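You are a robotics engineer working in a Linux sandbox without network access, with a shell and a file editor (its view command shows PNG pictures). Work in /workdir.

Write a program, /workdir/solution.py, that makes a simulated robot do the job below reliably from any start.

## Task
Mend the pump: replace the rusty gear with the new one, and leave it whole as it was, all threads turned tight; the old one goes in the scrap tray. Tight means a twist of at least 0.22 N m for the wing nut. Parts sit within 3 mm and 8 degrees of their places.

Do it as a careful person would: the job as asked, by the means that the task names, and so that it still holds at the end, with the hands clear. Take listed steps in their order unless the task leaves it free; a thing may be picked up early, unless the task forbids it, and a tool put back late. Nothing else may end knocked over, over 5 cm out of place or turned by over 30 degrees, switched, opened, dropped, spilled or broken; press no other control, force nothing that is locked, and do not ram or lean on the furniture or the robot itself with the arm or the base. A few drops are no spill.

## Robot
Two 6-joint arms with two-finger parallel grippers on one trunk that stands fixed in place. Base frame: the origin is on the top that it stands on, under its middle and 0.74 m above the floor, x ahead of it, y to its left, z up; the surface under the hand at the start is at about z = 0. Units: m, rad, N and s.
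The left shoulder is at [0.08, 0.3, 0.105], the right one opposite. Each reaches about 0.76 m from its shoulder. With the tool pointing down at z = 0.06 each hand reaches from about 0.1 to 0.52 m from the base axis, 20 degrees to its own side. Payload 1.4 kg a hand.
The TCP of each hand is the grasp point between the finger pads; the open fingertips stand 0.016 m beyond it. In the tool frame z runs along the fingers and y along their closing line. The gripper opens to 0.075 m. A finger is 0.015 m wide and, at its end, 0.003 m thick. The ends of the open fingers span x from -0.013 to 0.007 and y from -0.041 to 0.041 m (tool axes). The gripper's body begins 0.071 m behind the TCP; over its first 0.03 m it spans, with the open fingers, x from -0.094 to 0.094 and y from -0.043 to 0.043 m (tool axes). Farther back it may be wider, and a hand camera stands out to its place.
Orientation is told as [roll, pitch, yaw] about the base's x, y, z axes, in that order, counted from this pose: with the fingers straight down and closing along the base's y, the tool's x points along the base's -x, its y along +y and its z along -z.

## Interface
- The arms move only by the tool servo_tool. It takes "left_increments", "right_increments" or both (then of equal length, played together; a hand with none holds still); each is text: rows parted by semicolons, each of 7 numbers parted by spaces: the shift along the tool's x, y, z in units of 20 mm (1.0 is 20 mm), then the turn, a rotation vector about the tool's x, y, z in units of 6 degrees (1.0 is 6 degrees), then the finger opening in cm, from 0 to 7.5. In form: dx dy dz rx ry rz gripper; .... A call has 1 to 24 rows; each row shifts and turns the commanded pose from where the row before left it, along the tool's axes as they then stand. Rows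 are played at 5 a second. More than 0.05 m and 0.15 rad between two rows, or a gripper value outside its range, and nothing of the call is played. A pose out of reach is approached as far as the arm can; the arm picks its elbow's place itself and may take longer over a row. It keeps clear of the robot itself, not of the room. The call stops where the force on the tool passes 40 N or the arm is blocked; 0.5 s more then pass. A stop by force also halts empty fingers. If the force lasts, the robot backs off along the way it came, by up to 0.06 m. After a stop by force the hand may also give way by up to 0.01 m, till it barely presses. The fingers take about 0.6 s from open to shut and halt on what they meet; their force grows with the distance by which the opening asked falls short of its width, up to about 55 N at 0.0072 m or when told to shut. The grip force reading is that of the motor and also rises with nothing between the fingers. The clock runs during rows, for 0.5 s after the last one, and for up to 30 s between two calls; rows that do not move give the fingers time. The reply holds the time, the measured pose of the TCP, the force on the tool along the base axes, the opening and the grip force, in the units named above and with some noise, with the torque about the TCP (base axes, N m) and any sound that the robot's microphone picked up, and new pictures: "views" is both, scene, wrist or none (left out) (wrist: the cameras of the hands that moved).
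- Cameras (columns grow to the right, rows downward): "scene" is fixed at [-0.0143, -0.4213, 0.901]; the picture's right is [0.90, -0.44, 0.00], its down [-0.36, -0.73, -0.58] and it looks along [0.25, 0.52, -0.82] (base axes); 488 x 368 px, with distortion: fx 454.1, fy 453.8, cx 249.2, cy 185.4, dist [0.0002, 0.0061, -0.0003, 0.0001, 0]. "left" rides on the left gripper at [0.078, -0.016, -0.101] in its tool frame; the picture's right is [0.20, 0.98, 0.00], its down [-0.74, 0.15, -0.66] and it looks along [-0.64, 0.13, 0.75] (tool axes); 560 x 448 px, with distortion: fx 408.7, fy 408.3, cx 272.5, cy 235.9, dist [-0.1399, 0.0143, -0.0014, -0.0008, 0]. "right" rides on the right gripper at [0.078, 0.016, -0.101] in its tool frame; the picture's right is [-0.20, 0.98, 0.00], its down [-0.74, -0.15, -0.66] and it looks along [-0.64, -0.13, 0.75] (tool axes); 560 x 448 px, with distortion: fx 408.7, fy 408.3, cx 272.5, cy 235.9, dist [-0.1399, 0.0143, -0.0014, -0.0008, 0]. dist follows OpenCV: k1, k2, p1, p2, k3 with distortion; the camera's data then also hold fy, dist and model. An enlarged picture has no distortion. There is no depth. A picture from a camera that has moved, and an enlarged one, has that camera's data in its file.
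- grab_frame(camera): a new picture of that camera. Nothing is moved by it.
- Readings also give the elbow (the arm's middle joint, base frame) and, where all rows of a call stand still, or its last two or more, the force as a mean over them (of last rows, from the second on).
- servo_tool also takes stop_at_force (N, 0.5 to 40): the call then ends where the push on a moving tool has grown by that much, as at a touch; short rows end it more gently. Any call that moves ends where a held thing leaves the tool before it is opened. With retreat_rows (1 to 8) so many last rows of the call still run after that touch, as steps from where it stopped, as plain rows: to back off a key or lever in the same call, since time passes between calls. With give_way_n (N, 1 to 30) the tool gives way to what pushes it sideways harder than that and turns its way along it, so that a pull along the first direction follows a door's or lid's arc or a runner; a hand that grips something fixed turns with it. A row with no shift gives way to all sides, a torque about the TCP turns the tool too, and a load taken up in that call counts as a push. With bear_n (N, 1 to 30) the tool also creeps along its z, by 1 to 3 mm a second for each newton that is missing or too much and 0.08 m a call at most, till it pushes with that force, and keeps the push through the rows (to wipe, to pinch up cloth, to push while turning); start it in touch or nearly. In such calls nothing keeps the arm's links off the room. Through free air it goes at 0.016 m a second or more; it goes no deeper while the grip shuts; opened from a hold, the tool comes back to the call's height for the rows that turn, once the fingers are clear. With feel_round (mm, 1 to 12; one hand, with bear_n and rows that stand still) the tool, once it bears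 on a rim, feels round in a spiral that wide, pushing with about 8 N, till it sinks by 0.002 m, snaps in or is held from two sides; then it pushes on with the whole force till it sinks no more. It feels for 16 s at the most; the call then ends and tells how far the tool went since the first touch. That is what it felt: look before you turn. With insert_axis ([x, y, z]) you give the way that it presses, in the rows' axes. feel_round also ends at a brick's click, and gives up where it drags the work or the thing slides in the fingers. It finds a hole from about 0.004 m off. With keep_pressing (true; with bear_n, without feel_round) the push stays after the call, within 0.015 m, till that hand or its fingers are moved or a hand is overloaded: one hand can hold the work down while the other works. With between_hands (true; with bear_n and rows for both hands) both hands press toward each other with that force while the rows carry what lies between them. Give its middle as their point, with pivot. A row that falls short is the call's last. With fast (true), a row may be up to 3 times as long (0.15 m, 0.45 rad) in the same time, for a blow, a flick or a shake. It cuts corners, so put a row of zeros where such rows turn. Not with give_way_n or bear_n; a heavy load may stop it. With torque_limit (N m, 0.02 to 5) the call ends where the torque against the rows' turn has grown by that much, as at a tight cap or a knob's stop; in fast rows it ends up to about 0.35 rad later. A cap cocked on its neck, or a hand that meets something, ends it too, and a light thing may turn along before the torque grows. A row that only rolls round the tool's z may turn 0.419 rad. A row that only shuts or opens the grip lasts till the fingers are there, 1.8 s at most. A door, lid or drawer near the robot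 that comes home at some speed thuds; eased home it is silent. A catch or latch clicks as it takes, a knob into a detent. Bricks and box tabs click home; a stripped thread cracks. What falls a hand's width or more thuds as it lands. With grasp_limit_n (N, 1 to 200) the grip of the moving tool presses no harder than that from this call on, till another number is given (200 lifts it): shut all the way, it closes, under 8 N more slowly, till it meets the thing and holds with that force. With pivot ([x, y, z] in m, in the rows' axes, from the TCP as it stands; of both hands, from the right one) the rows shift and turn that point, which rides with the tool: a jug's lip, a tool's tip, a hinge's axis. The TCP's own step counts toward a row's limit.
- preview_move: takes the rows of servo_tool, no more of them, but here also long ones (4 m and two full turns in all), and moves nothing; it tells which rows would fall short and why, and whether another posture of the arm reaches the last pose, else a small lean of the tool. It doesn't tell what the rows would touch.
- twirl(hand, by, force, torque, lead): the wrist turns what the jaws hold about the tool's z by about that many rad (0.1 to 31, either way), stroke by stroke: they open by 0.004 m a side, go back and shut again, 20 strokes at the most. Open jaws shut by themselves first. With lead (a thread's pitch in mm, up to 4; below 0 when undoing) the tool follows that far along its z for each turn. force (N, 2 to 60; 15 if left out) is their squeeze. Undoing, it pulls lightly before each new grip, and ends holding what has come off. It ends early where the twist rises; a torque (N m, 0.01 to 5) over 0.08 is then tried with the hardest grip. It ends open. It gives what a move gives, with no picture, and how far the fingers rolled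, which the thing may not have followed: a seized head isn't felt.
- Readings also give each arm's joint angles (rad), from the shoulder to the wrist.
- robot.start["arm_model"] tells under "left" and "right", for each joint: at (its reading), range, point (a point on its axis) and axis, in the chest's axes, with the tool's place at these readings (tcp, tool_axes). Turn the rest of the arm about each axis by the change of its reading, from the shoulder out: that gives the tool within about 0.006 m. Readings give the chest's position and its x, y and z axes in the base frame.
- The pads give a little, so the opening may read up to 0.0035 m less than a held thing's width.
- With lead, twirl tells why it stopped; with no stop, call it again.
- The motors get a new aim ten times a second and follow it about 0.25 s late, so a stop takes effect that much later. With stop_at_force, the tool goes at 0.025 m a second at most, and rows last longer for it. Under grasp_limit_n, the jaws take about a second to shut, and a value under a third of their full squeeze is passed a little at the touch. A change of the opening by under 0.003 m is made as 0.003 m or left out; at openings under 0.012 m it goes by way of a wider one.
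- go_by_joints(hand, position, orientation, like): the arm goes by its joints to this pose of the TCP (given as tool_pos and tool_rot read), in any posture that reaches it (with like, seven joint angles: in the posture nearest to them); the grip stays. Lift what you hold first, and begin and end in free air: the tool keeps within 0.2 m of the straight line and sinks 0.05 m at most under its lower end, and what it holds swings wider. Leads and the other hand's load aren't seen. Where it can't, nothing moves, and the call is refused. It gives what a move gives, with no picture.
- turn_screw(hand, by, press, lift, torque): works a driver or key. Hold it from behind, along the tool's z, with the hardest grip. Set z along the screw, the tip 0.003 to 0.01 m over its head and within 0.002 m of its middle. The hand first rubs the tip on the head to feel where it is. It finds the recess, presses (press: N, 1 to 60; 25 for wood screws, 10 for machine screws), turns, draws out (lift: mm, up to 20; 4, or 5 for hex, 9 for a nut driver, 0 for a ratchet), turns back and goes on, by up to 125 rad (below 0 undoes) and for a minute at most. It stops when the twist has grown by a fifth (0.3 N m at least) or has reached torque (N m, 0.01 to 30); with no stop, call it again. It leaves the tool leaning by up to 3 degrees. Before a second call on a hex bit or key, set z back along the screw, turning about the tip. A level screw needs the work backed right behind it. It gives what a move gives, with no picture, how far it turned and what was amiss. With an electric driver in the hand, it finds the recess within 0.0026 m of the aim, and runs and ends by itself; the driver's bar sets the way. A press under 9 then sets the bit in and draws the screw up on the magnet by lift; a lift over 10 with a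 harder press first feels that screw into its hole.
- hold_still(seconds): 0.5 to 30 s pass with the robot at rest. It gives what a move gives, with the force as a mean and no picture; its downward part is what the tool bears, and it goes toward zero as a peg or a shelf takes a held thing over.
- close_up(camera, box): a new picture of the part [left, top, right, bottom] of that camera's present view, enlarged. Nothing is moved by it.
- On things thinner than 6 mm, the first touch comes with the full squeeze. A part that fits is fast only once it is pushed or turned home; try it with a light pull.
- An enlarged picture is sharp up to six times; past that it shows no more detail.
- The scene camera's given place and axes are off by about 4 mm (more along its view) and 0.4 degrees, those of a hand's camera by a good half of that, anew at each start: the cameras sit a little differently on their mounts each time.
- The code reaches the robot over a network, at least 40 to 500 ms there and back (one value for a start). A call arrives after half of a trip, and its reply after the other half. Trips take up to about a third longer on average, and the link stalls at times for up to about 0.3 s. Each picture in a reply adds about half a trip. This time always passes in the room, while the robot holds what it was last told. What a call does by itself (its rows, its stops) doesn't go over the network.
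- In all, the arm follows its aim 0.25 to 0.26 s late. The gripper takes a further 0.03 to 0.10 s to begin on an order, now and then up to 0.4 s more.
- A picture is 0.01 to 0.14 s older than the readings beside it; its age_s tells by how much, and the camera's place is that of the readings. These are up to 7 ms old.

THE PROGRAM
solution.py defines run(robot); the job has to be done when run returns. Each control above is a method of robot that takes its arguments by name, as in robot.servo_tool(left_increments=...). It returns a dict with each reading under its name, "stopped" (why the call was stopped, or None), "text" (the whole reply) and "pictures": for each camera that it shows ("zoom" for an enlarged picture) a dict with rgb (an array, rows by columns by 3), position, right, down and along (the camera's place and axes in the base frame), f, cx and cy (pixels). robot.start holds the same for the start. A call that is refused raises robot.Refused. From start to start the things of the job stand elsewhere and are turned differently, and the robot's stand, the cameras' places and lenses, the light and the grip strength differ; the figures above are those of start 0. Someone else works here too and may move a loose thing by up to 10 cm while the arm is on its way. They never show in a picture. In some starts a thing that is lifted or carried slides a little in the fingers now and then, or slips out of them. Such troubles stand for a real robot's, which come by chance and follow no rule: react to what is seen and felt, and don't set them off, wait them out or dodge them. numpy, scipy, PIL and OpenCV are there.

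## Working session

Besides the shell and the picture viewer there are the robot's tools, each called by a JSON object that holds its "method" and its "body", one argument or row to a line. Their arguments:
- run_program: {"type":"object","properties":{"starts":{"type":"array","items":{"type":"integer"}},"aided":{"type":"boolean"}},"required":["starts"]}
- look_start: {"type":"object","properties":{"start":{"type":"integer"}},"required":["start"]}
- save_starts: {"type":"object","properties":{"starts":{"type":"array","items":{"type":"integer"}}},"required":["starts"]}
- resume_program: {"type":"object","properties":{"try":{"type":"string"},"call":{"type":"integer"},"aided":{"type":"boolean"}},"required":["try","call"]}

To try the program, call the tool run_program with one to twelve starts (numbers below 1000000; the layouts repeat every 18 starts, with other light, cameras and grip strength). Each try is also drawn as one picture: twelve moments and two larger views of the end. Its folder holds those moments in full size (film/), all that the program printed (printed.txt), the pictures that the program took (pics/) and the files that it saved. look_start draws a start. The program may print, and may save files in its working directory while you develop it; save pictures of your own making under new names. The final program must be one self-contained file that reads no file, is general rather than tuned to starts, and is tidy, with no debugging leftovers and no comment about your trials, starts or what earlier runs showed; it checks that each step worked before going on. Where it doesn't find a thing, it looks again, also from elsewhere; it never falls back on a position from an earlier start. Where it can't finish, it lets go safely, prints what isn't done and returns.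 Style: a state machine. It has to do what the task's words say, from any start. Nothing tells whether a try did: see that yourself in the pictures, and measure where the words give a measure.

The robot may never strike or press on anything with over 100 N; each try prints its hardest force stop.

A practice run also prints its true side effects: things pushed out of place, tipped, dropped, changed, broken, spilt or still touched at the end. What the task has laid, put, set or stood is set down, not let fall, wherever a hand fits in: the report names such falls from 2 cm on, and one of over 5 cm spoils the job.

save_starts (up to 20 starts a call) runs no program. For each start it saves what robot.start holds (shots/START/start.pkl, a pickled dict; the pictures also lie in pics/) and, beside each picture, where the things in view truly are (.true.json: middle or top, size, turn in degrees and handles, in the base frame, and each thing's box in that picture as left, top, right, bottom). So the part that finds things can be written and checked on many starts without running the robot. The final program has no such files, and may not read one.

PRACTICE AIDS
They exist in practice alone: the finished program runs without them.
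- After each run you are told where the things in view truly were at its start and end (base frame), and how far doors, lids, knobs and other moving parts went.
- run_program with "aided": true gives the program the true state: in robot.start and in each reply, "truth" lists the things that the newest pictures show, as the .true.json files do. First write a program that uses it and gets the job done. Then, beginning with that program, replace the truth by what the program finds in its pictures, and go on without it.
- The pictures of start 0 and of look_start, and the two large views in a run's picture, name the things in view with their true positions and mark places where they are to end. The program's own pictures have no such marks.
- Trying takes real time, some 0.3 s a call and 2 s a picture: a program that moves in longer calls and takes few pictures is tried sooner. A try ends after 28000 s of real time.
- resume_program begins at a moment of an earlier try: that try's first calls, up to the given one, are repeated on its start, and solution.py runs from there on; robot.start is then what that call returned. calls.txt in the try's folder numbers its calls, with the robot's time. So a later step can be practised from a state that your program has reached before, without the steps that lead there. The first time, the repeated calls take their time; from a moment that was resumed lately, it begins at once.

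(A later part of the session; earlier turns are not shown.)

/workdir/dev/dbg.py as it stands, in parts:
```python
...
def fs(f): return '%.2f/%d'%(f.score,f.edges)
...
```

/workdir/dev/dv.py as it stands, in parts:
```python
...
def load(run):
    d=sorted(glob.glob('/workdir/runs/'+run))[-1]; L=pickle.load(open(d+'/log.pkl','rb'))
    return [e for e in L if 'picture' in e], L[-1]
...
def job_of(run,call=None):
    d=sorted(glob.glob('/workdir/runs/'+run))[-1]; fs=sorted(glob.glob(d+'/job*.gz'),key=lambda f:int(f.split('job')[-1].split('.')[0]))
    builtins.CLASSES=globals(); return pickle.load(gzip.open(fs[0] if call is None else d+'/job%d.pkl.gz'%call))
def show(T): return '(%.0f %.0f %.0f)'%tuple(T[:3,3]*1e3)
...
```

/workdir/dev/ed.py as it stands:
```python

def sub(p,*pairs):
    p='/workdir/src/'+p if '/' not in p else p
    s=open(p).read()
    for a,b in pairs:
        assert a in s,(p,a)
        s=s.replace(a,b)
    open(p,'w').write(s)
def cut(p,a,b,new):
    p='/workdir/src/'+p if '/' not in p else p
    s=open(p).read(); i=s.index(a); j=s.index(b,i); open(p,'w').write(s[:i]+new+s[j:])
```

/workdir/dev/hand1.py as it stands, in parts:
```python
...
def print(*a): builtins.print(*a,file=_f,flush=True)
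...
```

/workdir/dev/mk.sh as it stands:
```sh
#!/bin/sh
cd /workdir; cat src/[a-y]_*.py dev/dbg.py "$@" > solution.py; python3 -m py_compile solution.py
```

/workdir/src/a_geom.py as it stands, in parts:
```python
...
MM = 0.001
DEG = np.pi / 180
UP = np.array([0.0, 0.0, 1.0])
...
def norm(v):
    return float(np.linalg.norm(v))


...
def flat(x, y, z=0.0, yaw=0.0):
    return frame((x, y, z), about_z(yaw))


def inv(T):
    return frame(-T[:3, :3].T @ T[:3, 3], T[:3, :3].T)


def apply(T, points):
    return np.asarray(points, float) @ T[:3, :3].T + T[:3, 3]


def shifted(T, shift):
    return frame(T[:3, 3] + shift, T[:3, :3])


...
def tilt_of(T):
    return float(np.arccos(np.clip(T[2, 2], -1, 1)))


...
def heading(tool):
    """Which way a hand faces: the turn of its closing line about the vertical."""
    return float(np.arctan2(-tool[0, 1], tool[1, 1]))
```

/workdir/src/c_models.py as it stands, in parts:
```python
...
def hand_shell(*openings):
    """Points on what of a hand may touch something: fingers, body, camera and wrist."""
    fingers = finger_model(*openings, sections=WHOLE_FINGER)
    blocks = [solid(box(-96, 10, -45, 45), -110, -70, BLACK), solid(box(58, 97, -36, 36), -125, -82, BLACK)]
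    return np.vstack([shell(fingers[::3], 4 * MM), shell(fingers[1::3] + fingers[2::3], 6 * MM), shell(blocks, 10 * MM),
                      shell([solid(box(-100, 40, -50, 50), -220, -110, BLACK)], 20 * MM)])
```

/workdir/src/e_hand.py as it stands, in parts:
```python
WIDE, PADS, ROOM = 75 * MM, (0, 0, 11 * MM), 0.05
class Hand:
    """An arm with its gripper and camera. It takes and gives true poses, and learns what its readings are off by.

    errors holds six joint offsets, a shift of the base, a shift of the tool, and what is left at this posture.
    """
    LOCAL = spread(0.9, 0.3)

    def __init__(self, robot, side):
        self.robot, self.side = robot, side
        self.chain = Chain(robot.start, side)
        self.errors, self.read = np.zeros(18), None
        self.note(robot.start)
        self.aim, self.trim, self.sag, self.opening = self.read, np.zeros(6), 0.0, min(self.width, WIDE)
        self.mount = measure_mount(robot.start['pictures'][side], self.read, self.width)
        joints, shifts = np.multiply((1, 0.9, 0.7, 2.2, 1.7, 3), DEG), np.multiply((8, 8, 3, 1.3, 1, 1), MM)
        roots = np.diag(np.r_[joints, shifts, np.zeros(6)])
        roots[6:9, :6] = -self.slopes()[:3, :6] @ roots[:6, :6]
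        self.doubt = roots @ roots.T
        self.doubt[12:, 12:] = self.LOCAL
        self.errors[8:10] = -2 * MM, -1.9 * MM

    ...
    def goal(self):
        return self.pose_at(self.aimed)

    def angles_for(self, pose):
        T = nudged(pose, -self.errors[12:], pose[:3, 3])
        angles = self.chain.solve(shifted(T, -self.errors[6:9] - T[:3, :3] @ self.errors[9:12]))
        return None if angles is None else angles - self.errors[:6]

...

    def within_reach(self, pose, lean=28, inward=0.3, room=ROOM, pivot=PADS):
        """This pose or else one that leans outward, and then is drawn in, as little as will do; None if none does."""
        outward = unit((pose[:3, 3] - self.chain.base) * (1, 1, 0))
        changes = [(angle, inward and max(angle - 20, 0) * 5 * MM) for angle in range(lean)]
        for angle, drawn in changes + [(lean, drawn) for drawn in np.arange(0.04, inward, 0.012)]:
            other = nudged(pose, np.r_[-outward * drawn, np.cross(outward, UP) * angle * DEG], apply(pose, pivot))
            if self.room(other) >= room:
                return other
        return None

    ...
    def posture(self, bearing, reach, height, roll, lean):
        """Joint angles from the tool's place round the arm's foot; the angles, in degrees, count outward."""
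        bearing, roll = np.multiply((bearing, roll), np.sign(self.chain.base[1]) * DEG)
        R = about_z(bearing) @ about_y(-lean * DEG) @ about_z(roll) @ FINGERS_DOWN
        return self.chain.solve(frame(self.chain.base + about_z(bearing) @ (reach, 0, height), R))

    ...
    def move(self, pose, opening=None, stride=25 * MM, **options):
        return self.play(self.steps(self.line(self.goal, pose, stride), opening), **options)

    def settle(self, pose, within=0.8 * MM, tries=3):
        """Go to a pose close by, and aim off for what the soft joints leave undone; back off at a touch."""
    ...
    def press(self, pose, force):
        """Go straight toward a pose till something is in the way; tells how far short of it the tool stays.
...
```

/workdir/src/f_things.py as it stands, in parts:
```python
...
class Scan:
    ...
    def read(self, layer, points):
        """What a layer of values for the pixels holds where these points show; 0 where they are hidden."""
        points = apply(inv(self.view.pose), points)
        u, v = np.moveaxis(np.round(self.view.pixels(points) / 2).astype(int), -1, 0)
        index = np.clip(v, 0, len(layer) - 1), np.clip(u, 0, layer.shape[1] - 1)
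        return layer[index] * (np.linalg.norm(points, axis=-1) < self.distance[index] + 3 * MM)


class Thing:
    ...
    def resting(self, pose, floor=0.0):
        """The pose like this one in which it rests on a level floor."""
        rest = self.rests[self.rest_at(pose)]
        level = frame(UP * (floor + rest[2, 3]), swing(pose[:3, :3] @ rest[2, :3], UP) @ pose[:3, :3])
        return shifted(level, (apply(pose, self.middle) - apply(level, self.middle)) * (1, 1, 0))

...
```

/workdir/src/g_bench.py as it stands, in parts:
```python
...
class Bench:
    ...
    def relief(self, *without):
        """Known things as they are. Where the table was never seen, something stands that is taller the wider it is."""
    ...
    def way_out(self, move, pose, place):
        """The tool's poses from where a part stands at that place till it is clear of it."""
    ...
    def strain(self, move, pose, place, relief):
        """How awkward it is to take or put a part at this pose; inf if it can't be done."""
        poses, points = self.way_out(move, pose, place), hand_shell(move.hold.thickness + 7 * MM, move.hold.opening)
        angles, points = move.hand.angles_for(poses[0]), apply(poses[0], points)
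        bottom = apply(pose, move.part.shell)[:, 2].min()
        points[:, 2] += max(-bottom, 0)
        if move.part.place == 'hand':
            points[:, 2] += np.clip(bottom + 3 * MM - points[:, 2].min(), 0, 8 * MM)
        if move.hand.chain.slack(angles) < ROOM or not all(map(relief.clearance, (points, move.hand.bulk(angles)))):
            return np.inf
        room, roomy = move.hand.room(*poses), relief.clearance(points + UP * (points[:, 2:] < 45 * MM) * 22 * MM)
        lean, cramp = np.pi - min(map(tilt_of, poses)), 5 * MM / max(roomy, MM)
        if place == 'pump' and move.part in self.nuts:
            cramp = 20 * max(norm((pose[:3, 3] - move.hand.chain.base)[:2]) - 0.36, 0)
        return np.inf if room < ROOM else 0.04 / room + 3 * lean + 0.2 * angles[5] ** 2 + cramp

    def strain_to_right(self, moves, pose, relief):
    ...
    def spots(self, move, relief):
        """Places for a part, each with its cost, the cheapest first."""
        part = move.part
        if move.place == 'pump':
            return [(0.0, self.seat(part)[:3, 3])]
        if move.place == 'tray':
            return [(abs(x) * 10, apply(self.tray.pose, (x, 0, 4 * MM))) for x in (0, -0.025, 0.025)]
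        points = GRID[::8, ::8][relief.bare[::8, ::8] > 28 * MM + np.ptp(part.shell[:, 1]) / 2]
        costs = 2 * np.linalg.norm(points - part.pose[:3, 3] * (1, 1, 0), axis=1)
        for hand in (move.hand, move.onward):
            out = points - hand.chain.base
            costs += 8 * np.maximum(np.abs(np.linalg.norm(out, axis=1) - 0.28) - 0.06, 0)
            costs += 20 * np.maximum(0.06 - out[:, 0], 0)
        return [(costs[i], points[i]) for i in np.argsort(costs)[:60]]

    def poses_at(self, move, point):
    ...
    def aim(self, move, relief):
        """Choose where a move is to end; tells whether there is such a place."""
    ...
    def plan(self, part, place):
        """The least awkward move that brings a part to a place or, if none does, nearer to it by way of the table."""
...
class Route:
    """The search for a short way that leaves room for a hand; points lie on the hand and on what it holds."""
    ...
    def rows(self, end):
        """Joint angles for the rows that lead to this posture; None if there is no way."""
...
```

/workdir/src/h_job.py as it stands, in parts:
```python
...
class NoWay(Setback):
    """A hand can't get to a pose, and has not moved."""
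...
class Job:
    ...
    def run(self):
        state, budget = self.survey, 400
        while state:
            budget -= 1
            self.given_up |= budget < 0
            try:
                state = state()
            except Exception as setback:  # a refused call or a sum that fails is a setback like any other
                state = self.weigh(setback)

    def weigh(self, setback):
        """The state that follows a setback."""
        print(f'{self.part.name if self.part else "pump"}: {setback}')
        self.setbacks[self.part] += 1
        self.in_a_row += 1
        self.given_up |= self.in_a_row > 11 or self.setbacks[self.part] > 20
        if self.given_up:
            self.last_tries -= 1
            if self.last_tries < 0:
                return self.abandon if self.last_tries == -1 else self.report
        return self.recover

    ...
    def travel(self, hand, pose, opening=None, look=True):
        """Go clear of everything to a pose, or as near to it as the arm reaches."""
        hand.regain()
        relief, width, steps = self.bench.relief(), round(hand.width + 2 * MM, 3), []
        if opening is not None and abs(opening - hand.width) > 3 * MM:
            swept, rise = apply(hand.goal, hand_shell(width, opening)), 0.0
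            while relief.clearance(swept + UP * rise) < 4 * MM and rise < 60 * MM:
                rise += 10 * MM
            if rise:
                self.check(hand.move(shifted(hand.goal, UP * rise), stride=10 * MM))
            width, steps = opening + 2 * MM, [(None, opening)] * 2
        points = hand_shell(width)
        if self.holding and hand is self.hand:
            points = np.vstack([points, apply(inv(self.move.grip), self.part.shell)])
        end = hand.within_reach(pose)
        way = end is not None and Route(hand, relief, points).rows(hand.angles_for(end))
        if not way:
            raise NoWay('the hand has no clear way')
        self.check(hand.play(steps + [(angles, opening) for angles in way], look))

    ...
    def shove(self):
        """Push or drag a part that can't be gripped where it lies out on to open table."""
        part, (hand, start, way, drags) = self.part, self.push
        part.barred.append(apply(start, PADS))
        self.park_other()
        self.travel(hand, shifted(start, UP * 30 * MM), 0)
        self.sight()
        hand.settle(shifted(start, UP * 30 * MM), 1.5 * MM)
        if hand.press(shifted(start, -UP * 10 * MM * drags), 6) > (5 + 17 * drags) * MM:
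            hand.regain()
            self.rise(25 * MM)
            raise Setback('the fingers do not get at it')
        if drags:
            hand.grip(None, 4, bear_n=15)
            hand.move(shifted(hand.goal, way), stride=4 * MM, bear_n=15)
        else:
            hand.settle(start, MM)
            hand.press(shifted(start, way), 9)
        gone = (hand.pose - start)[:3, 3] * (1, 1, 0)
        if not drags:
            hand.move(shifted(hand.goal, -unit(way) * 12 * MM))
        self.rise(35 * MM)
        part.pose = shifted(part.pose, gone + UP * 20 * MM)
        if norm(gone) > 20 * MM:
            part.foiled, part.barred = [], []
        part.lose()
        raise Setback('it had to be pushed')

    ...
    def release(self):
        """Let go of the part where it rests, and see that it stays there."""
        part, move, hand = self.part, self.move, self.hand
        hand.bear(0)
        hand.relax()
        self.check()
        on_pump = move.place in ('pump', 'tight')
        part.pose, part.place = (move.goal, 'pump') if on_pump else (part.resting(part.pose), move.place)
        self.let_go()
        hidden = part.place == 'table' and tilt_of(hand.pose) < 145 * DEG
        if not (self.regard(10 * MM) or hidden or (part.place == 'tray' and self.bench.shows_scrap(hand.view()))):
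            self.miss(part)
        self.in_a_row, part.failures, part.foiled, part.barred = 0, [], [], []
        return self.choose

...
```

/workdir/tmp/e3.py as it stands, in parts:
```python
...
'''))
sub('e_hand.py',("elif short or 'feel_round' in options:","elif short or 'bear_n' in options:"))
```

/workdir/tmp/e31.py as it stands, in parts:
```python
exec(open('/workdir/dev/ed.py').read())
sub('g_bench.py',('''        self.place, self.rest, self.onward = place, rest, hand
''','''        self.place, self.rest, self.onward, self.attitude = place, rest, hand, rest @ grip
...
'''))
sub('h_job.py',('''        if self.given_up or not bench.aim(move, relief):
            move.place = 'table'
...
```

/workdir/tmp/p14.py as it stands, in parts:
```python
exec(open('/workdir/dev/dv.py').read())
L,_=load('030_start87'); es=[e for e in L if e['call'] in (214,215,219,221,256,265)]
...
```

View /workdir/tmp/m.png

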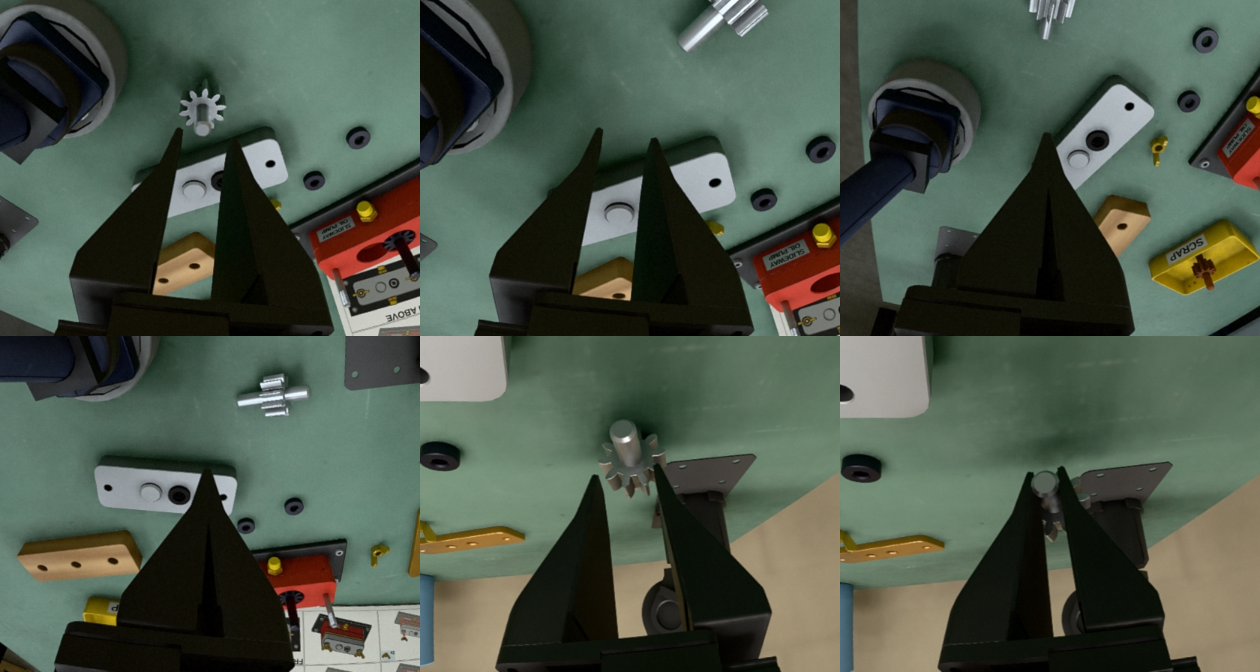

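```bash
cd /workdir; cat > tmp/e32.py <<'E'
exec(open('/workdir/dev/ed.py').read())
sub('e_hand.py',('''    errors holds six joint offsets, a shift of the base, a shift of the tool, and what is left at this posture.
''','''    errors holds six joint offsets, a shift of the base, a shift of the tool, and what is left at this posture.
    dead_ends holds the postures to which no clear way was found since a part was last put down.
'''),('''        self.errors, self.read = np.zeros(18), None
''','''        self.errors, self.read, self.dead_ends = np.zeros(18), None, []
'''),('''    def within_reach(self, pose''','''    def shyness(self, angles):
        """How many dead ends lie near a posture, the nearer counting more."""
        return sum(max(1 - norm(angles - other) / 1.2, 0) for other in self.dead_ends)

    def within_reach(self, pose'''))
sub('g_bench.py',('''        return np.inf if room < ROOM else 0.04 / room + 3 * lean + 0.2 * angles[5] ** 2 + cramp
''','''        cramp += 8 * move.hand.shyness(angles)
        return np.inf if room < ROOM else 0.04 / room + 3 * lean + 0.2 * angles[5] ** 2 + cramp
'''))
sub('h_job.py',('''        if not way:
            raise NoWay(''','''        if not way:
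            hand.dead_ends += [hand.angles_for(end)] if end is not None else []
            raise NoWay('''),
('''        self.in_a_row, part.failures, part.foiled, part.barred = 0, [], [], []
''','''        self.in_a_row, part.failures, part.foiled, part.barred, hand.dead_ends = 0, [], [], [], []
'''),
('''        if hand.press(shifted(start, -UP * 10 * MM * drags), 6) > (5 + 17 * drags) * MM:
''','''        short = hand.press(shifted(start, -UP * 10 * MM * drags), 6)
        if short > (5 + 17 * drags) * MM:
'''),
('''        else:
            hand.settle(start, MM)
''','''        else:
            start = shifted(start, UP * (short + 2 * MM) * hand.touched)
            hand.settle(start, MM)
'''))
sub('/workdir/dev/dv.py',('''builtins.CLASSES=globals(); return pickle.load(gzip.open(fs[0] if call is None else d+'/job%d.pkl.gz'%call))''','''builtins.CLASSES=globals(); j=pickle.load(gzip.open(fs[0] if call is None else d+'/job%d.pkl.gz'%call))
    for h in j.hands: h.__dict__.setdefault('dead_ends',[])
    return j'''))
E
python3 tmp/e32.py; cat > tmp/p15.py <<'E'
exec(open('/workdir/dev/dv.py').read())
j=job_of('030_start87',265); B=j.bench; p=j.part; m=j.move; h=m.hand
for k in range(6):
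    t=time.time(); ok=B.aim(m,B.relief(p))
    over=B.way_out(m,m.goal,m.place)[-1]; end=h.within_reach(over); rel=B.relief()
    pts=np.vstack([hand_shell(round(h.width+2*MM,3)),apply(inv(m.grip),p.shell)])
    way=Route(h,rel,pts).rows(h.angles_for(end))
    print(ok,show(m.goal),round(heading(m.goal@m.grip)/DEG),round(m.cost,1),h.angles_for(end),way and len(way),'%.1fs'%(time.time()-t))
    if way: break
    h.dead_ends.append(h.angles_for(end))
E
OMP_NUM_THREADS=1 python3 tmp/p15.py
```

```text
True (120 -140 0) 174 6.3 [ 2.0807  0.1539  2.3664  1.291   2.3173 -0.669 ] None 1.4s
True (120 -140 0) 174 13.4 [ 2.0807  0.1539  2.3664  1.291   2.3173 -0.669 ] None 1.4s
True (120 -140 0) 174 20.4 [ 2.0807  0.1539  2.3664  1.291   2.3173 -0.669 ] None 1.4s
True (120 -140 0) 174 27.5 [ 2.0807  0.1539  2.3664  1.291   2.3173 -0.669 ] None 1.4s
True (120 -140 0) 174 34.5 [ 2.0807  0.1539  2.3664  1.291   2.3173 -0.669 ] None 1.4s
True (120 -140 0) 174 41.5 [ 2.0807  0.1539  2.3664  1.291   2.3173 -0.669 ] None 1.4s
```

```bash
cd /workdir; cat > tmp/e33.py <<'E'
exec(open('/workdir/dev/ed.py').read())
sub('e_hand.py',(''' to which no clear way was found since a part was last put down.
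''',''' to which no clear way was found.
'''))
sub('h_job.py',('''        self.in_a_row, part.failures, part.foiled, part.barred, hand.dead_ends = 0, [], [], [], []
''','''        self.in_a_row, part.failures, part.foiled, part.barred = 0, [], [], []
'''))
sub('g_bench.py',('''        cramp += 8 * move.hand.shyness(angles)
        return np.inf if room < ROOM else 0.04 / room + 3 * lean + 0.2 * angles[5] ** 2 + cramp
''','''        shyness = move.hand.shyness(angles)
        if room < ROOM or (place == 'table' and shyness > 0.7):
            return np.inf
        return 0.04 / room + 3 * lean + 0.2 * angles[5] ** 2 + cramp + 4 * shyness
'''),('''        return [(costs[i], points[i]) for i in np.argsort(costs)[:60]]
''','''        order = np.argsort(costs)
        return [(costs[i], points[i]) for i in np.r_[order[:60], order[60:540:8]]]
'''))
E
python3 tmp/e33.py; cat >> tmp/p15.py <<'E'
j=job_of('030_start87',249); B=j.bench; p=B.new
p.pose=flat(108.2*MM,179.2*MM,17*MM,0)@np.eye(4)
j2=job_of('030_start87',265); p.pose=p.resting(j2.part.pose); p.place='table'; print(show(p.pose))
for k in range(2):
    t=time.time(); m=B.plan(p,'pump'); print(m and (m.hand.side,m.place,show(m.goal),tilt_of(m.goal)/DEG,m.cost),time.time()-t)
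    m.hand.dead_ends.append(m.hand.angles_for(m.goal@m.grip))
E
OMP_NUM_THREADS=1 python3 tmp/p15.py
```

```text
True (120 -140 0) 174 6.3 [ 2.0807  0.1539  2.3664  1.291   2.3173 -0.669 ] None 2.3s
True (260 -300 0) -105 7.1 [-0.7516  0.1951  2.2962  1.2418  0.7356  0.8019] 50 7.4s
(109 181 17)
('right', 'table', '(120 -140 0)', 0.0, np.float64(7.548153034928705)) 0.30116724967956543
('right', 'table', '(260 -300 0)', 0.0, np.float64(7.058819520167713)) 0.4446835517883301
```

```bash
cd /workdir; sed -i 's/self.in_a_row > 11 or self.setbacks\[self.part\] > 20/self.in_a_row > 15 or self.setbacks[self.part] > 30/; s/state, budget = self.survey, 400/state, budget = self.survey, 500/' src/h_job.py; nproc; (for g in "0 1 2 3 4" "5 6 7 8" "9 10 11 12 13" "14 15 16 17"; do OMP_NUM_THREADS=1 timeout 560 python3 tmp/pl3.py $g > "tmp/pl_${g%% *}.txt" 2>&1 & done; wait); cat tmp/pl_0.txt tmp/pl_5.txt tmp/pl_9.txt tmp/pl_14.txt; python3 tmp/unused.py; awk 'length>120' src/*.py; ./dev/mk.sh
```

```text
2
0 80s route 33s max 14.4 rows 874 
1 43s route 14s max 1.7 rows 730 
2 56s route 20s max 1.7 rows 855 new g>pu* | new g>pu*
3 19s route 12s max 1.3 rows 680 
4 17s route 11s max 0.9 rows 621 
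5 43s route 14s max 2.5 rows 714 
6 44s route 13s max 1.1 rows 645 
7 41s route 13s max 1.3 rows 694 
8 40s route 14s max 1.3 rows 688 
9 41s route 13s max 1.5 rows 646 
10 46s route 16s max 1.3 rows 620 
11 39s route 12s max 1.3 rows 700 
12 39s route 12s max 0.9 rows 833 
13 21s route 11s max 1.0 rows 684 
14 46s route 14s max 2.1 rows 684 
15 41s route 13s max 1.3 rows 708 
16 39s route 13s max 1.3 rows 714 
17 46s route 16s max 1.7 rows 696 
never loaded ['_', '__len__']
model_at {'pose'}
2311 [(120, 0), (125, 0), (130, 0), (135, 0), (140, 0)]
```

{"method": "run_program", "body": {
  "starts": [87,312,313,314,315,316,317,318,319,320,321,322],
  "aided": false
}}

```text
start 87: the program ran to its end; ended at 1363 s after 530 calls; force stops 0; side effects: none; picture: runs/031_start87/film.png
truly, at the start (base frame, m): new gear middle [0.093, 0.064, 0.033], turned 132.0 degrees; wear plate middle [0.34, 0.12, 0.059], turned -90.0 degrees; pump cover middle [0.34, 0.12, 0.077], turned -90.0 degrees; thick washer middle [0.34, 0.182, 0.089], turned -90.0 degrees; thick washer middle [0.34, 0.058, 0.089], turned -90.0 degrees; wing nut middle [0.34, 0.182, 0.104], turned -90.0 degrees; wing nut middle [0.34, 0.058, 0.104], turned -90.0 degrees; scrap top [0.441, -0.138, 0.004], turned -111.0 degrees; pump leaflet middle [0.558, 0.209, 0.133], turned -103.0 degrees; scrap tray middle [0.441, -0.138, 0.018], turned -111.0 degrees; gear block middle [0.26, -0.145, 0.013], turned -90.0 degrees; wiper roll middle [0.64, 0.62, 0.095], turned -90.0 degrees
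truly, at the end (base frame, m): drive gear middle [0.34, 0.135, 0.058], turned -90.0 degrees; wear plate middle [0.34, 0.12, 0.059], turned -90.0 degrees; pump cover middle [0.34, 0.12, 0.077], turned -90.0 degrees; thick washer middle [0.34, 0.182, 0.089], turned -97.0 degrees; thick washer middle [0.34, 0.058, 0.089], turned 115.0 degrees; wing nut middle [0.34, 0.182, 0.104], turned 34.0 degrees; wing nut middle [0.34, 0.058, 0.104], turned 11.0 degrees; rusty gear middle [0.442, -0.138, 0.037], turned -140.0 degrees; scrap top [0.443, -0.137, 0.004], turned -111.0 degrees; gear block middle [0.26, -0.145, 0.013], turned -90.0 degrees; scrap tray middle [0.443, -0.137, 0.018], turned -111.0 degrees; pump leaflet middle [0.558, 0.209, 0.133], turned -103.0 degrees
wear plate: it slipped out of the fingers
wing nut: it slipped out of the fingers
The pump is mended, and the rusty gear is in the scrap tray.

start 312: the program ran to its end; ended at 1347 s after 514 calls; force stops 0; side effects: none; picture: runs/031_start312/film.png
truly, at the start (base frame, m): drive gear middle [0.34, 0.085, 0.058], turned -90.0 degrees; new gear middle [0.435, 0.035, 0.033], turned -17.0 degrees; wear plate middle [0.34, 0.07, 0.059], turned -90.0 degrees; pump cover middle [0.34, 0.07, 0.077], turned -90.0 degrees; thick washer middle [0.34, 0.132, 0.089], turned -90.0 degrees; thick washer middle [0.34, 0.008, 0.089], turned -90.0 degrees; wing nut middle [0.34, 0.132, 0.104], turned -90.0 degrees; wing nut middle [0.34, 0.008, 0.104], turned -90.0 degrees; scrap top [0.414, -0.174, 0.004], turned -95.0 degrees; scrap tray middle [0.414, -0.174, 0.018], turned -95.0 degrees; gear block middle [0.26, -0.195, 0.013], turned -90.0 degrees; pump leaflet middle [0.601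, 0.131, 0.133], turned -86.0 degrees; wiper roll middle [0.64, 0.57, 0.095], turned -90.0 degrees
truly, at the end (base frame, m): drive gear middle [0.34, 0.085, 0.058], turned -90.0 degrees; wear plate middle [0.34, 0.07, 0.059], turned -90.0 degrees; pump cover middle [0.34, 0.07, 0.077], turned -90.0 degrees; thick washer middle [0.34, 0.132, 0.089], turned -95.0 degrees; thick washer middle [0.341, 0.008, 0.089], turned 18.0 degrees; wing nut middle [0.34, 0.132, 0.104], turned 17.0 degrees; wing nut middle [0.34, 0.008, 0.104], turned 13.0 degrees; rusty gear middle [0.408, -0.176, 0.037], turned -143.0 degrees; scrap top [0.415, -0.173, 0.004], turned -95.0 degrees; gear block middle [0.26, -0.195, 0.013], turned -90.0 degrees; scrap tray middle [0.415, -0.173, 0.018], turned -95.0 degrees
wing nut: the fingers missed it
The pump is mended, and the rusty gear is in the scrap tray.

start 313: the program ran to its end; ended at 1090 s after 456 calls; force stops 0; side effects: none; picture: runs/031_start313/film.png
truly, at the start (base frame, m): drive gear middle [0.34, 0.135, 0.058], turned -90.0 degrees; new gear middle [0.163, 0.101, 0.033], turned -170.0 degrees; wear plate middle [0.34, 0.12, 0.059], turned -90.0 degrees; pump cover middle [0.34, 0.12, 0.077], turned -90.0 degrees; thick washer middle [0.34, 0.182, 0.089], turned -90.0 degrees; thick washer middle [0.34, 0.058, 0.089], turned -90.0 degrees; wing nut middle [0.34, 0.182, 0.104], turned -90.0 degrees; wing nut middle [0.34, 0.058, 0.104], turned -90.0 degrees; scrap top [0.458, -0.167, 0.004], turned -67.0 degrees; scrap tray middle [0.458, -0.167, 0.018], turned -67.0 degrees; pump leaflet middle [0.54, 0.162, 0.133], turned -87.0 degrees; gear block middle [0.26, -0.145, 0.013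], turned -90.0 degrees; wiper roll middle [0.64, 0.62, 0.095], turned -90.0 degrees
truly, at the end (base frame, m): drive gear middle [0.34, 0.135, 0.058], turned -90.0 degrees; wear plate middle [0.34, 0.12, 0.059], turned -90.0 degrees; pump cover middle [0.34, 0.12, 0.077], turned -90.0 degrees; thick washer middle [0.34, 0.181, 0.089], turned 169.0 degrees; thick washer middle [0.34, 0.057, 0.089], turned -91.0 degrees; wing nut middle [0.34, 0.182, 0.104], turned 35.0 degrees; wing nut middle [0.34, 0.058, 0.104], turned 18.0 degrees; rusty gear middle [0.458, -0.168, 0.037], turned -145.0 degrees; scrap top [0.459, -0.167, 0.004], turned -67.0 degrees; gear block middle [0.26, -0.145, 0.013], turned -90.0 degrees; scrap tray middle [0.459, -0.167, 0.018], turned -67.0 degrees; pump leaflet middle [0.54, 0.162, 0.133], turned -87.0 degrees
The pump is mended, and the rusty gear is in the scrap tray.

start 314: the program ran to its end; ended at 1313 s after 481 calls; force stops 0; side effects: none; picture: runs/031_start314/film.png
truly, at the start (base frame, m): new gear middle [0.22, 0.186, 0.033], turned -95.0 degrees; wear plate middle [0.34, 0.12, 0.059], turned -90.0 degrees; pump cover middle [0.34, 0.12, 0.077], turned -90.0 degrees; wing nut middle [0.34, 0.182, 0.104], turned -90.0 degrees; wing nut middle [0.34, 0.058, 0.104], turned -90.0 degrees; scrap top [0.453, -0.137, 0.004], turned -56.0 degrees; pump leaflet middle [0.58, 0.214, 0.133], turned -84.0 degrees; scrap tray middle [0.453, -0.137, 0.018], turned -56.0 degrees; gear block middle [0.26, -0.145, 0.013], turned -90.0 degrees; wiper roll middle [0.64, 0.62, 0.095], turned -90.0 degrees
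truly, at the end (base frame, m): drive gear middle [0.34, 0.135, 0.058], turned -90.0 degrees; wear plate middle [0.34, 0.12, 0.059], turned -90.0 degrees; pump cover middle [0.34, 0.12, 0.077], turned -90.0 degrees; thick washer middle [0.34, 0.183, 0.089], turned 151.0 degrees; thick washer middle [0.34, 0.058, 0.089], turned -87.0 degrees; wing nut middle [0.34, 0.182, 0.104], turned 34.0 degrees; wing nut middle [0.34, 0.058, 0.104], turned 6.0 degrees; rusty gear middle [0.452, -0.139, 0.037], turned -141.0 degrees; scrap top [0.454, -0.136, 0.004], turned -56.0 degrees; gear block middle [0.26, -0.145, 0.013], turned -90.0 degrees; scrap tray middle [0.454, -0.136, 0.018], turned -56.0 degrees; pump leaflet middle [0.58, 0.214, 0.133], turned -84.0 degrees
The pump is mended, and the rusty gear is in the scrap tray.

start 315: the program ran to its end; ended at 1436 s after 489 calls; force stops 0; side effects: none; picture: runs/031_start315/film.png
truly, at the start (base frame, m): drive gear middle [0.24, 0.135, 0.058], turned -90.0 degrees; new gear middle [0.348, 0.054, 0.033], turned 14.0 degrees; wear plate middle [0.24, 0.12, 0.059], turned -90.0 degrees; pump cover middle [0.24, 0.12, 0.077], turned -90.0 degrees; thick washer middle [0.24, 0.182, 0.089], turned -90.0 degrees; thick washer middle [0.24, 0.058, 0.089], turned -90.0 degrees; wing nut middle [0.24, 0.182, 0.104], turned -90.0 degrees; wing nut middle [0.24, 0.058, 0.104], turned -90.0 degrees; scrap top [0.295, -0.116, 0.004], turned -78.0 degrees; pump leaflet middle [0.499, 0.2, 0.133], turned -86.0 degrees; scrap tray middle [0.295, -0.116, 0.018], turned -78.0 degrees; gear block middle [0.16, -0.145, 0.013], turned -90.0 degrees; wiper roll middle [0.54, 0.62, 0.095], turned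 -90.0 degrees
truly, at the end (base frame, m): drive gear middle [0.24, 0.135, 0.058], turned -90.0 degrees; wear plate middle [0.24, 0.12, 0.059], turned -90.0 degrees; pump cover middle [0.24, 0.12, 0.077], turned -90.0 degrees; thick washer middle [0.241, 0.182, 0.089], turned -92.0 degrees; thick washer middle [0.24, 0.059, 0.089], turned 157.0 degrees; wing nut middle [0.24, 0.182, 0.104], turned 30.0 degrees; wing nut middle [0.089, -0.031, 0.01], turned -83.0 degrees; rusty gear middle [0.292, -0.095, 0.037], turned -42.0 degrees; scrap top [0.295, -0.116, 0.004], turned -78.0 degrees; gear block middle [0.16, -0.145, 0.013], turned -90.0 degrees; scrap tray middle [0.295, -0.116, 0.018], turned -78.0 degrees; pump leaflet middle [0.499, 0.2, 0.133], turned -86.0 degrees; wiper roll middle [0.54, 0.62, 0.095], turned -90.0 degrees
wing nut: the wing nut is not where it was
wing nut: no hand can move it
wing nut: no hand can move it
wing nut: no hand can move it
wing nut: no hand can move it
wing nut: no hand can move it
wing nut: no hand can move it
wing nut: no hand can move it
wing nut: no hand can move it
wing nut: no hand can move it
wing nut: the wing nut is nowhere to be seen
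wing nut: no hand can move it
wing nut: no hand can move it
Not done: bring the wing nut to the pump.

start 316: the program ran to its end; ended at 1121 s after 462 calls; force stops 0; side effects: none; picture: runs/031_start316/film.png
truly, at the start (base frame, m): drive gear middle [0.34, 0.185, 0.058], turned -90.0 degrees; new gear middle [0.175, 0.214, 0.033], turned 41.0 degrees; wear plate middle [0.34, 0.17, 0.059], turned -90.0 degrees; pump cover middle [0.34, 0.17, 0.077], turned -90.0 degrees; thick washer middle [0.34, 0.232, 0.089], turned -90.0 degrees; thick washer middle [0.34, 0.108, 0.089], turned -90.0 degrees; wing nut middle [0.34, 0.232, 0.104], turned -90.0 degrees; wing nut middle [0.34, 0.108, 0.104], turned -90.0 degrees; scrap tray middle [0.383, -0.095, 0.018], turned -96.0 degrees; pump leaflet middle [0.613, 0.163, 0.133], turned -96.0 degrees; gear block middle [0.26, -0.095, 0.013], turned -90.0 degrees; wiper roll middle [0.64, 0.67, 0.095], turned -90.0 degrees
truly, at the end (base frame, m): drive gear middle [0.34, 0.185, 0.058], turned -90.0 degrees; wear plate middle [0.34, 0.17, 0.059], turned -90.0 degrees; pump cover middle [0.34, 0.17, 0.077], turned -90.0 degrees; thick washer middle [0.34, 0.232, 0.089], turned -93.0 degrees; thick washer middle [0.34, 0.108, 0.089], turned 174.0 degrees; wing nut middle [0.34, 0.232, 0.104], turned 42.0 degrees; wing nut middle [0.34, 0.108, 0.104], turned 22.0 degrees; rusty gear middle [0.387, -0.073, 0.037], turned -31.0 degrees; scrap top [0.383, -0.095, 0.004], turned -96.0 degrees; gear block middle [0.26, -0.095, 0.013], turned -90.0 degrees; scrap tray middle [0.383, -0.095, 0.018], turned -96.0 degrees
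wing nut: the fingers missed it
The pump is mended, and the rusty gear is in the scrap tray.

start 317: the program ran to its end; ended at 1557 s after 548 calls; force stops 0; side effects: none; picture: runs/031_start317/film.png
truly, at the start (base frame, m): drive gear middle [0.34, 0.085, 0.058], turned -90.0 degrees; new gear middle [0.202, -0.006, 0.033], turned 131.0 degrees; wear plate middle [0.34, 0.07, 0.059], turned -90.0 degrees; pump cover middle [0.34, 0.07, 0.077], turned -90.0 degrees; thick washer middle [0.34, 0.132, 0.089], turned -90.0 degrees; thick washer middle [0.34, 0.008, 0.089], turned -90.0 degrees; wing nut middle [0.34, 0.132, 0.104], turned -90.0 degrees; wing nut middle [0.34, 0.008, 0.104], turned -90.0 degrees; scrap top [0.379, -0.235, 0.004], turned -100.0 degrees; scrap tray middle [0.379, -0.235, 0.018], turned -100.0 degrees; gear block middle [0.26, -0.195, 0.013], turned -90.0 degrees; pump leaflet middle [0.568, -0.015, 0.133], turned -90.0 degrees; wiper roll middle [0.64, 0.57, 0.095], turned -90.0 degrees
truly, at the end (base frame, m): drive gear middle [0.34, 0.085, 0.058], turned -90.0 degrees; wear plate middle [0.34, 0.07, 0.059], turned -90.0 degrees; pump cover middle [0.34, 0.07, 0.077], turned -90.0 degrees; thick washer middle [0.34, 0.131, 0.089], turned 159.0 degrees; thick washer middle [0.339, 0.008, 0.089], turned 152.0 degrees; wing nut middle [0.34, 0.132, 0.104], turned 29.0 degrees; wing nut middle [0.34, 0.008, 0.104], turned 11.0 degrees; rusty gear middle [0.378, -0.231, 0.037], turned -150.0 degrees; scrap top [0.379, -0.235, 0.004], turned -100.0 degrees; gear block middle [0.26, -0.195, 0.013], turned -90.0 degrees; scrap tray middle [0.379, -0.235, 0.018], turned -100.0 degrees
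new gear: the new gear is not where it was
new gear: the hand has no clear way
new gear: the hand has no clear way
new gear: the hand has no clear way
new gear: it had to be pushed
new gear: it had to be pushed
new gear: it had to be pushed
new gear: it had to be pushed
The pump is mended, and the rusty gear is in the scrap tray.

start 318: the program ran to its end; ended at 1361 s after 492 calls; force stops 0; side effects: none; picture: runs/031_start318/film.png
truly, at the start (base frame, m): drive gear middle [0.34, 0.035, 0.058], turned -90.0 degrees; new gear middle [0.37, -0.225, 0.033], turned 119.0 degrees; wear plate middle [0.34, 0.02, 0.059], turned -90.0 degrees; pump cover middle [0.34, 0.02, 0.077], turned -90.0 degrees; thick washer middle [0.34, 0.082, 0.089], turned -90.0 degrees; thick washer middle [0.34, -0.042, 0.089], turned -90.0 degrees; wing nut middle [0.34, 0.082, 0.104], turned -90.0 degrees; wing nut middle [0.34, -0.042, 0.104], turned -90.0 degrees; scrap top [0.165, 0.014, 0.004], turned 122.0 degrees; gear block middle [0.26, -0.245, 0.013], turned -90.0 degrees; pump leaflet middle [0.55, 0.137, 0.133], turned -82.0 degrees; wiper roll middle [0.64, 0.52, 0.095], turned -90.0 degrees; scrap tray middle [0.165, 0.014, 0.018], turned 122.0 degrees
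truly, at the end (base frame, m): drive gear middle [0.34, 0.035, 0.058], turned -90.0 degrees; wear plate middle [0.34, 0.02, 0.059], turned -90.0 degrees; pump cover middle [0.34, 0.02, 0.077], turned -90.0 degrees; thick washer middle [0.341, 0.082, 0.089], turned 170.0 degrees; thick washer middle [0.341, -0.042, 0.089], turned -96.0 degrees; wing nut middle [0.34, 0.082, 0.104], turned 24.0 degrees; wing nut middle [0.34, -0.042, 0.104], turned -77.0 degrees; rusty gear middle [0.165, 0.02, 0.037], turned -51.0 degrees; scrap top [0.165, 0.014, 0.004], turned 122.0 degrees; gear block middle [0.26, -0.245, 0.013], turned -90.0 degrees; scrap tray middle [0.165, 0.014, 0.018], turned 122.0 degrees; pump leaflet middle [0.55, 0.137, 0.133], turned -82.0 degrees
cover: the cover is not where it was
The pump is mended, and the rusty gear is in the scrap tray.

start 319: the program ran to its end; ended at 1154 s after 504 calls; force stops 0; side effects: none; picture: runs/031_start319/film.png
truly, at the start (base frame, m): drive gear middle [0.336, 0.067, 0.058], turned -135.0 degrees; new gear middle [0.429, 0.023, 0.033], turned -29.0 degrees; wear plate middle [0.325, 0.057, 0.059], turned -135.0 degrees; pump cover middle [0.325, 0.057, 0.077], turned -135.0 degrees; thick washer middle [0.369, 0.1, 0.089], turned -135.0 degrees; thick washer middle [0.281, 0.013, 0.089], turned -135.0 degrees; wing nut middle [0.369, 0.1, 0.104], turned -135.0 degrees; wing nut middle [0.281, 0.013, 0.104], turned -135.0 degrees; scrap top [0.256, -0.12, 0.004], turned -4.0 degrees; scrap tray middle [0.256, -0.12, 0.018], turned -4.0 degrees; pump leaflet middle [0.534, -0.145, 0.133], turned -135.0 degrees; gear block middle [0.081, -0.074, 0.013], turned -135.0 degrees
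truly, at the end (base frame, m): drive gear middle [0.336, 0.067, 0.058], turned -135.0 degrees; wear plate middle [0.325, 0.057, 0.059], turned -135.0 degrees; pump cover middle [0.325, 0.057, 0.077], turned -135.0 degrees; thick washer middle [0.369, 0.101, 0.089], turned -101.0 degrees; thick washer middle [0.281, 0.013, 0.089], turned -121.0 degrees; wing nut middle [0.369, 0.1, 0.104], turned 29.0 degrees; wing nut middle [0.281, 0.013, 0.104], turned 3.0 degrees; rusty gear middle [0.254, -0.116, 0.037], turned -48.0 degrees; scrap top [0.256, -0.12, 0.004], turned -4.0 degrees; scrap tray middle [0.256, -0.12, 0.018], turned -4.0 degrees; gear block middle [0.081, -0.074, 0.013], turned -135.0 degrees; pump leaflet middle [0.534, -0.145, 0.133], turned -135.0 degrees
The pump is mended, and the rusty gear is in the scrap tray.

start 320: the program ran to its end; ended at 1109 s after 466 calls; force stops 0; side effects: none; picture: runs/031_start320/film.png
truly, at the start (base frame, m): drive gear middle [0.29, 0.085, 0.058], turned -90.0 degrees; new gear middle [0.297, -0.082, 0.033], turned 160.0 degrees; wear plate middle [0.29, 0.07, 0.059], turned -90.0 degrees; pump cover middle [0.29, 0.07, 0.077], turned -90.0 degrees; thick washer middle [0.29, 0.132, 0.089], turned -90.0 degrees; thick washer middle [0.29, 0.008, 0.089], turned -90.0 degrees; wing nut middle [0.29, 0.132, 0.104], turned -90.0 degrees; wing nut middle [0.29, 0.008, 0.104], turned -90.0 degrees; scrap top [0.353, -0.206, 0.004], turned -92.0 degrees; pump leaflet middle [0.482, 0.18, 0.133], turned -88.0 degrees; scrap tray middle [0.353, -0.206, 0.018], turned -92.0 degrees; gear block middle [0.21, -0.195, 0.013], turned -90.0 degrees; wiper roll middle [0.59, 0.57,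 0.095], turned -90.0 degrees
truly, at the end (base frame, m): drive gear middle [0.29, 0.085, 0.058], turned -90.0 degrees; wear plate middle [0.29, 0.07, 0.059], turned -90.0 degrees; pump cover middle [0.29, 0.07, 0.077], turned -90.0 degrees; thick washer middle [0.29, 0.131, 0.089], turned -82.0 degrees; thick washer middle [0.29, 0.008, 0.089], turned 70.0 degrees; wing nut middle [0.29, 0.132, 0.104], turned 21.0 degrees; wing nut middle [0.29, 0.008, 0.104], turned 4.0 degrees; rusty gear middle [0.345, -0.207, 0.037], turned -145.0 degrees; scrap top [0.353, -0.206, 0.004], turned -92.0 degrees; gear block middle [0.21, -0.195, 0.013], turned -90.0 degrees; scrap tray middle [0.353, -0.206, 0.018], turned -92.0 degrees; pump leaflet middle [0.482, 0.18, 0.133], turned -88.0 degrees; wiper roll middle [0.59, 0.57, 0.095], turned -90.0 degrees
washer: it is not seen between the fingers
The pump is mended, and the rusty gear is in the scrap tray.

start 321: the program ran to its end; ended at 1132 s after 476 calls; force stops 0; side effects: none; picture: runs/031_start321/film.png
truly, at the start (base frame, m): new gear middle [0.093, 0.064, 0.033], turned 132.0 degrees; wear plate middle [0.34, 0.12, 0.059], turned -90.0 degrees; pump cover middle [0.34, 0.12, 0.077], turned -90.0 degrees; wing nut middle [0.34, 0.058, 0.104], turned -90.0 degrees; scrap top [0.441, -0.138, 0.004], turned -111.0 degrees; pump leaflet middle [0.558, 0.209, 0.133], turned -103.0 degrees; scrap tray middle [0.441, -0.138, 0.018], turned -111.0 degrees; gear block middle [0.26, -0.145, 0.013], turned -90.0 degrees; wiper roll middle [0.64, 0.62, 0.095], turned -90.0 degrees
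truly, at the end (base frame, m): drive gear middle [0.34, 0.135, 0.058], turned -90.0 degrees; wear plate middle [0.34, 0.12, 0.059], turned -90.0 degrees; pump cover middle [0.34, 0.12, 0.077], turned -90.0 degrees; thick washer middle [0.339, 0.182, 0.089], turned -93.0 degrees; thick washer middle [0.34, 0.059, 0.089], turned 138.0 degrees; wing nut middle [0.34, 0.182, 0.104], turned 39.0 degrees; wing nut middle [0.34, 0.058, 0.104], turned 21.0 degrees; rusty gear middle [0.439, -0.141, 0.037], turned -138.0 degrees; scrap top [0.443, -0.137, 0.004], turned -111.0 degrees; gear block middle [0.26, -0.145, 0.013], turned -90.0 degrees; scrap tray middle [0.443, -0.137, 0.018], turned -111.0 degrees; pump leaflet middle [0.558, 0.209, 0.133], turned -103.0 degrees
The pump is mended, and the rusty gear is in the scrap tray.

start 322: the program ran to its end; ended at 1166 s after 497 calls; force stops 0; side effects: none; picture: runs/031_start322/film.png
truly, at the start (base frame, m): drive gear middle [0.34, 0.135, 0.058], turned -90.0 degrees; new gear middle [0.105, 0.079, 0.033], turned 86.0 degrees; wear plate middle [0.34, 0.12, 0.059], turned -90.0 degrees; pump cover middle [0.34, 0.12, 0.077], turned -90.0 degrees; thick washer middle [0.34, 0.182, 0.089], turned -90.0 degrees; thick washer middle [0.34, 0.058, 0.089], turned -90.0 degrees; wing nut middle [0.34, 0.182, 0.104], turned -90.0 degrees; wing nut middle [0.34, 0.058, 0.104], turned -90.0 degrees; scrap top [0.438, -0.13, 0.004], turned -79.0 degrees; pump leaflet middle [0.543, 0.232, 0.133], turned -97.0 degrees; scrap tray middle [0.438, -0.13, 0.018], turned -79.0 degrees; gear block middle [0.26, -0.145, 0.013], turned -90.0 degrees; wiper roll middle [0.64, 0.62, 0.095], turned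 -90.0 degrees
truly, at the end (base frame, m): drive gear middle [0.34, 0.135, 0.058], turned -90.0 degrees; wear plate middle [0.34, 0.12, 0.059], turned -90.0 degrees; pump cover middle [0.34, 0.12, 0.077], turned -90.0 degrees; thick washer middle [0.34, 0.181, 0.089], turned -82.0 degrees; thick washer middle [0.34, 0.058, 0.089], turned -117.0 degrees; wing nut middle [0.34, 0.182, 0.104], turned 34.0 degrees; wing nut middle [0.34, 0.058, 0.104], turned 21.0 degrees; rusty gear middle [0.436, -0.132, 0.037], turned -137.0 degrees; scrap top [0.439, -0.129, 0.004], turned -79.0 degrees; gear block middle [0.26, -0.145, 0.013], turned -90.0 degrees; pump leaflet middle [0.543, 0.232, 0.133], turned -97.0 degrees; scrap tray middle [0.439, -0.129, 0.018], turned -79.0 degrees
wear plate: it slipped out of the fingers
wear plate: it slipped out of the fingers
The pump is mended, and the rusty gear is in the scrap tray.
```

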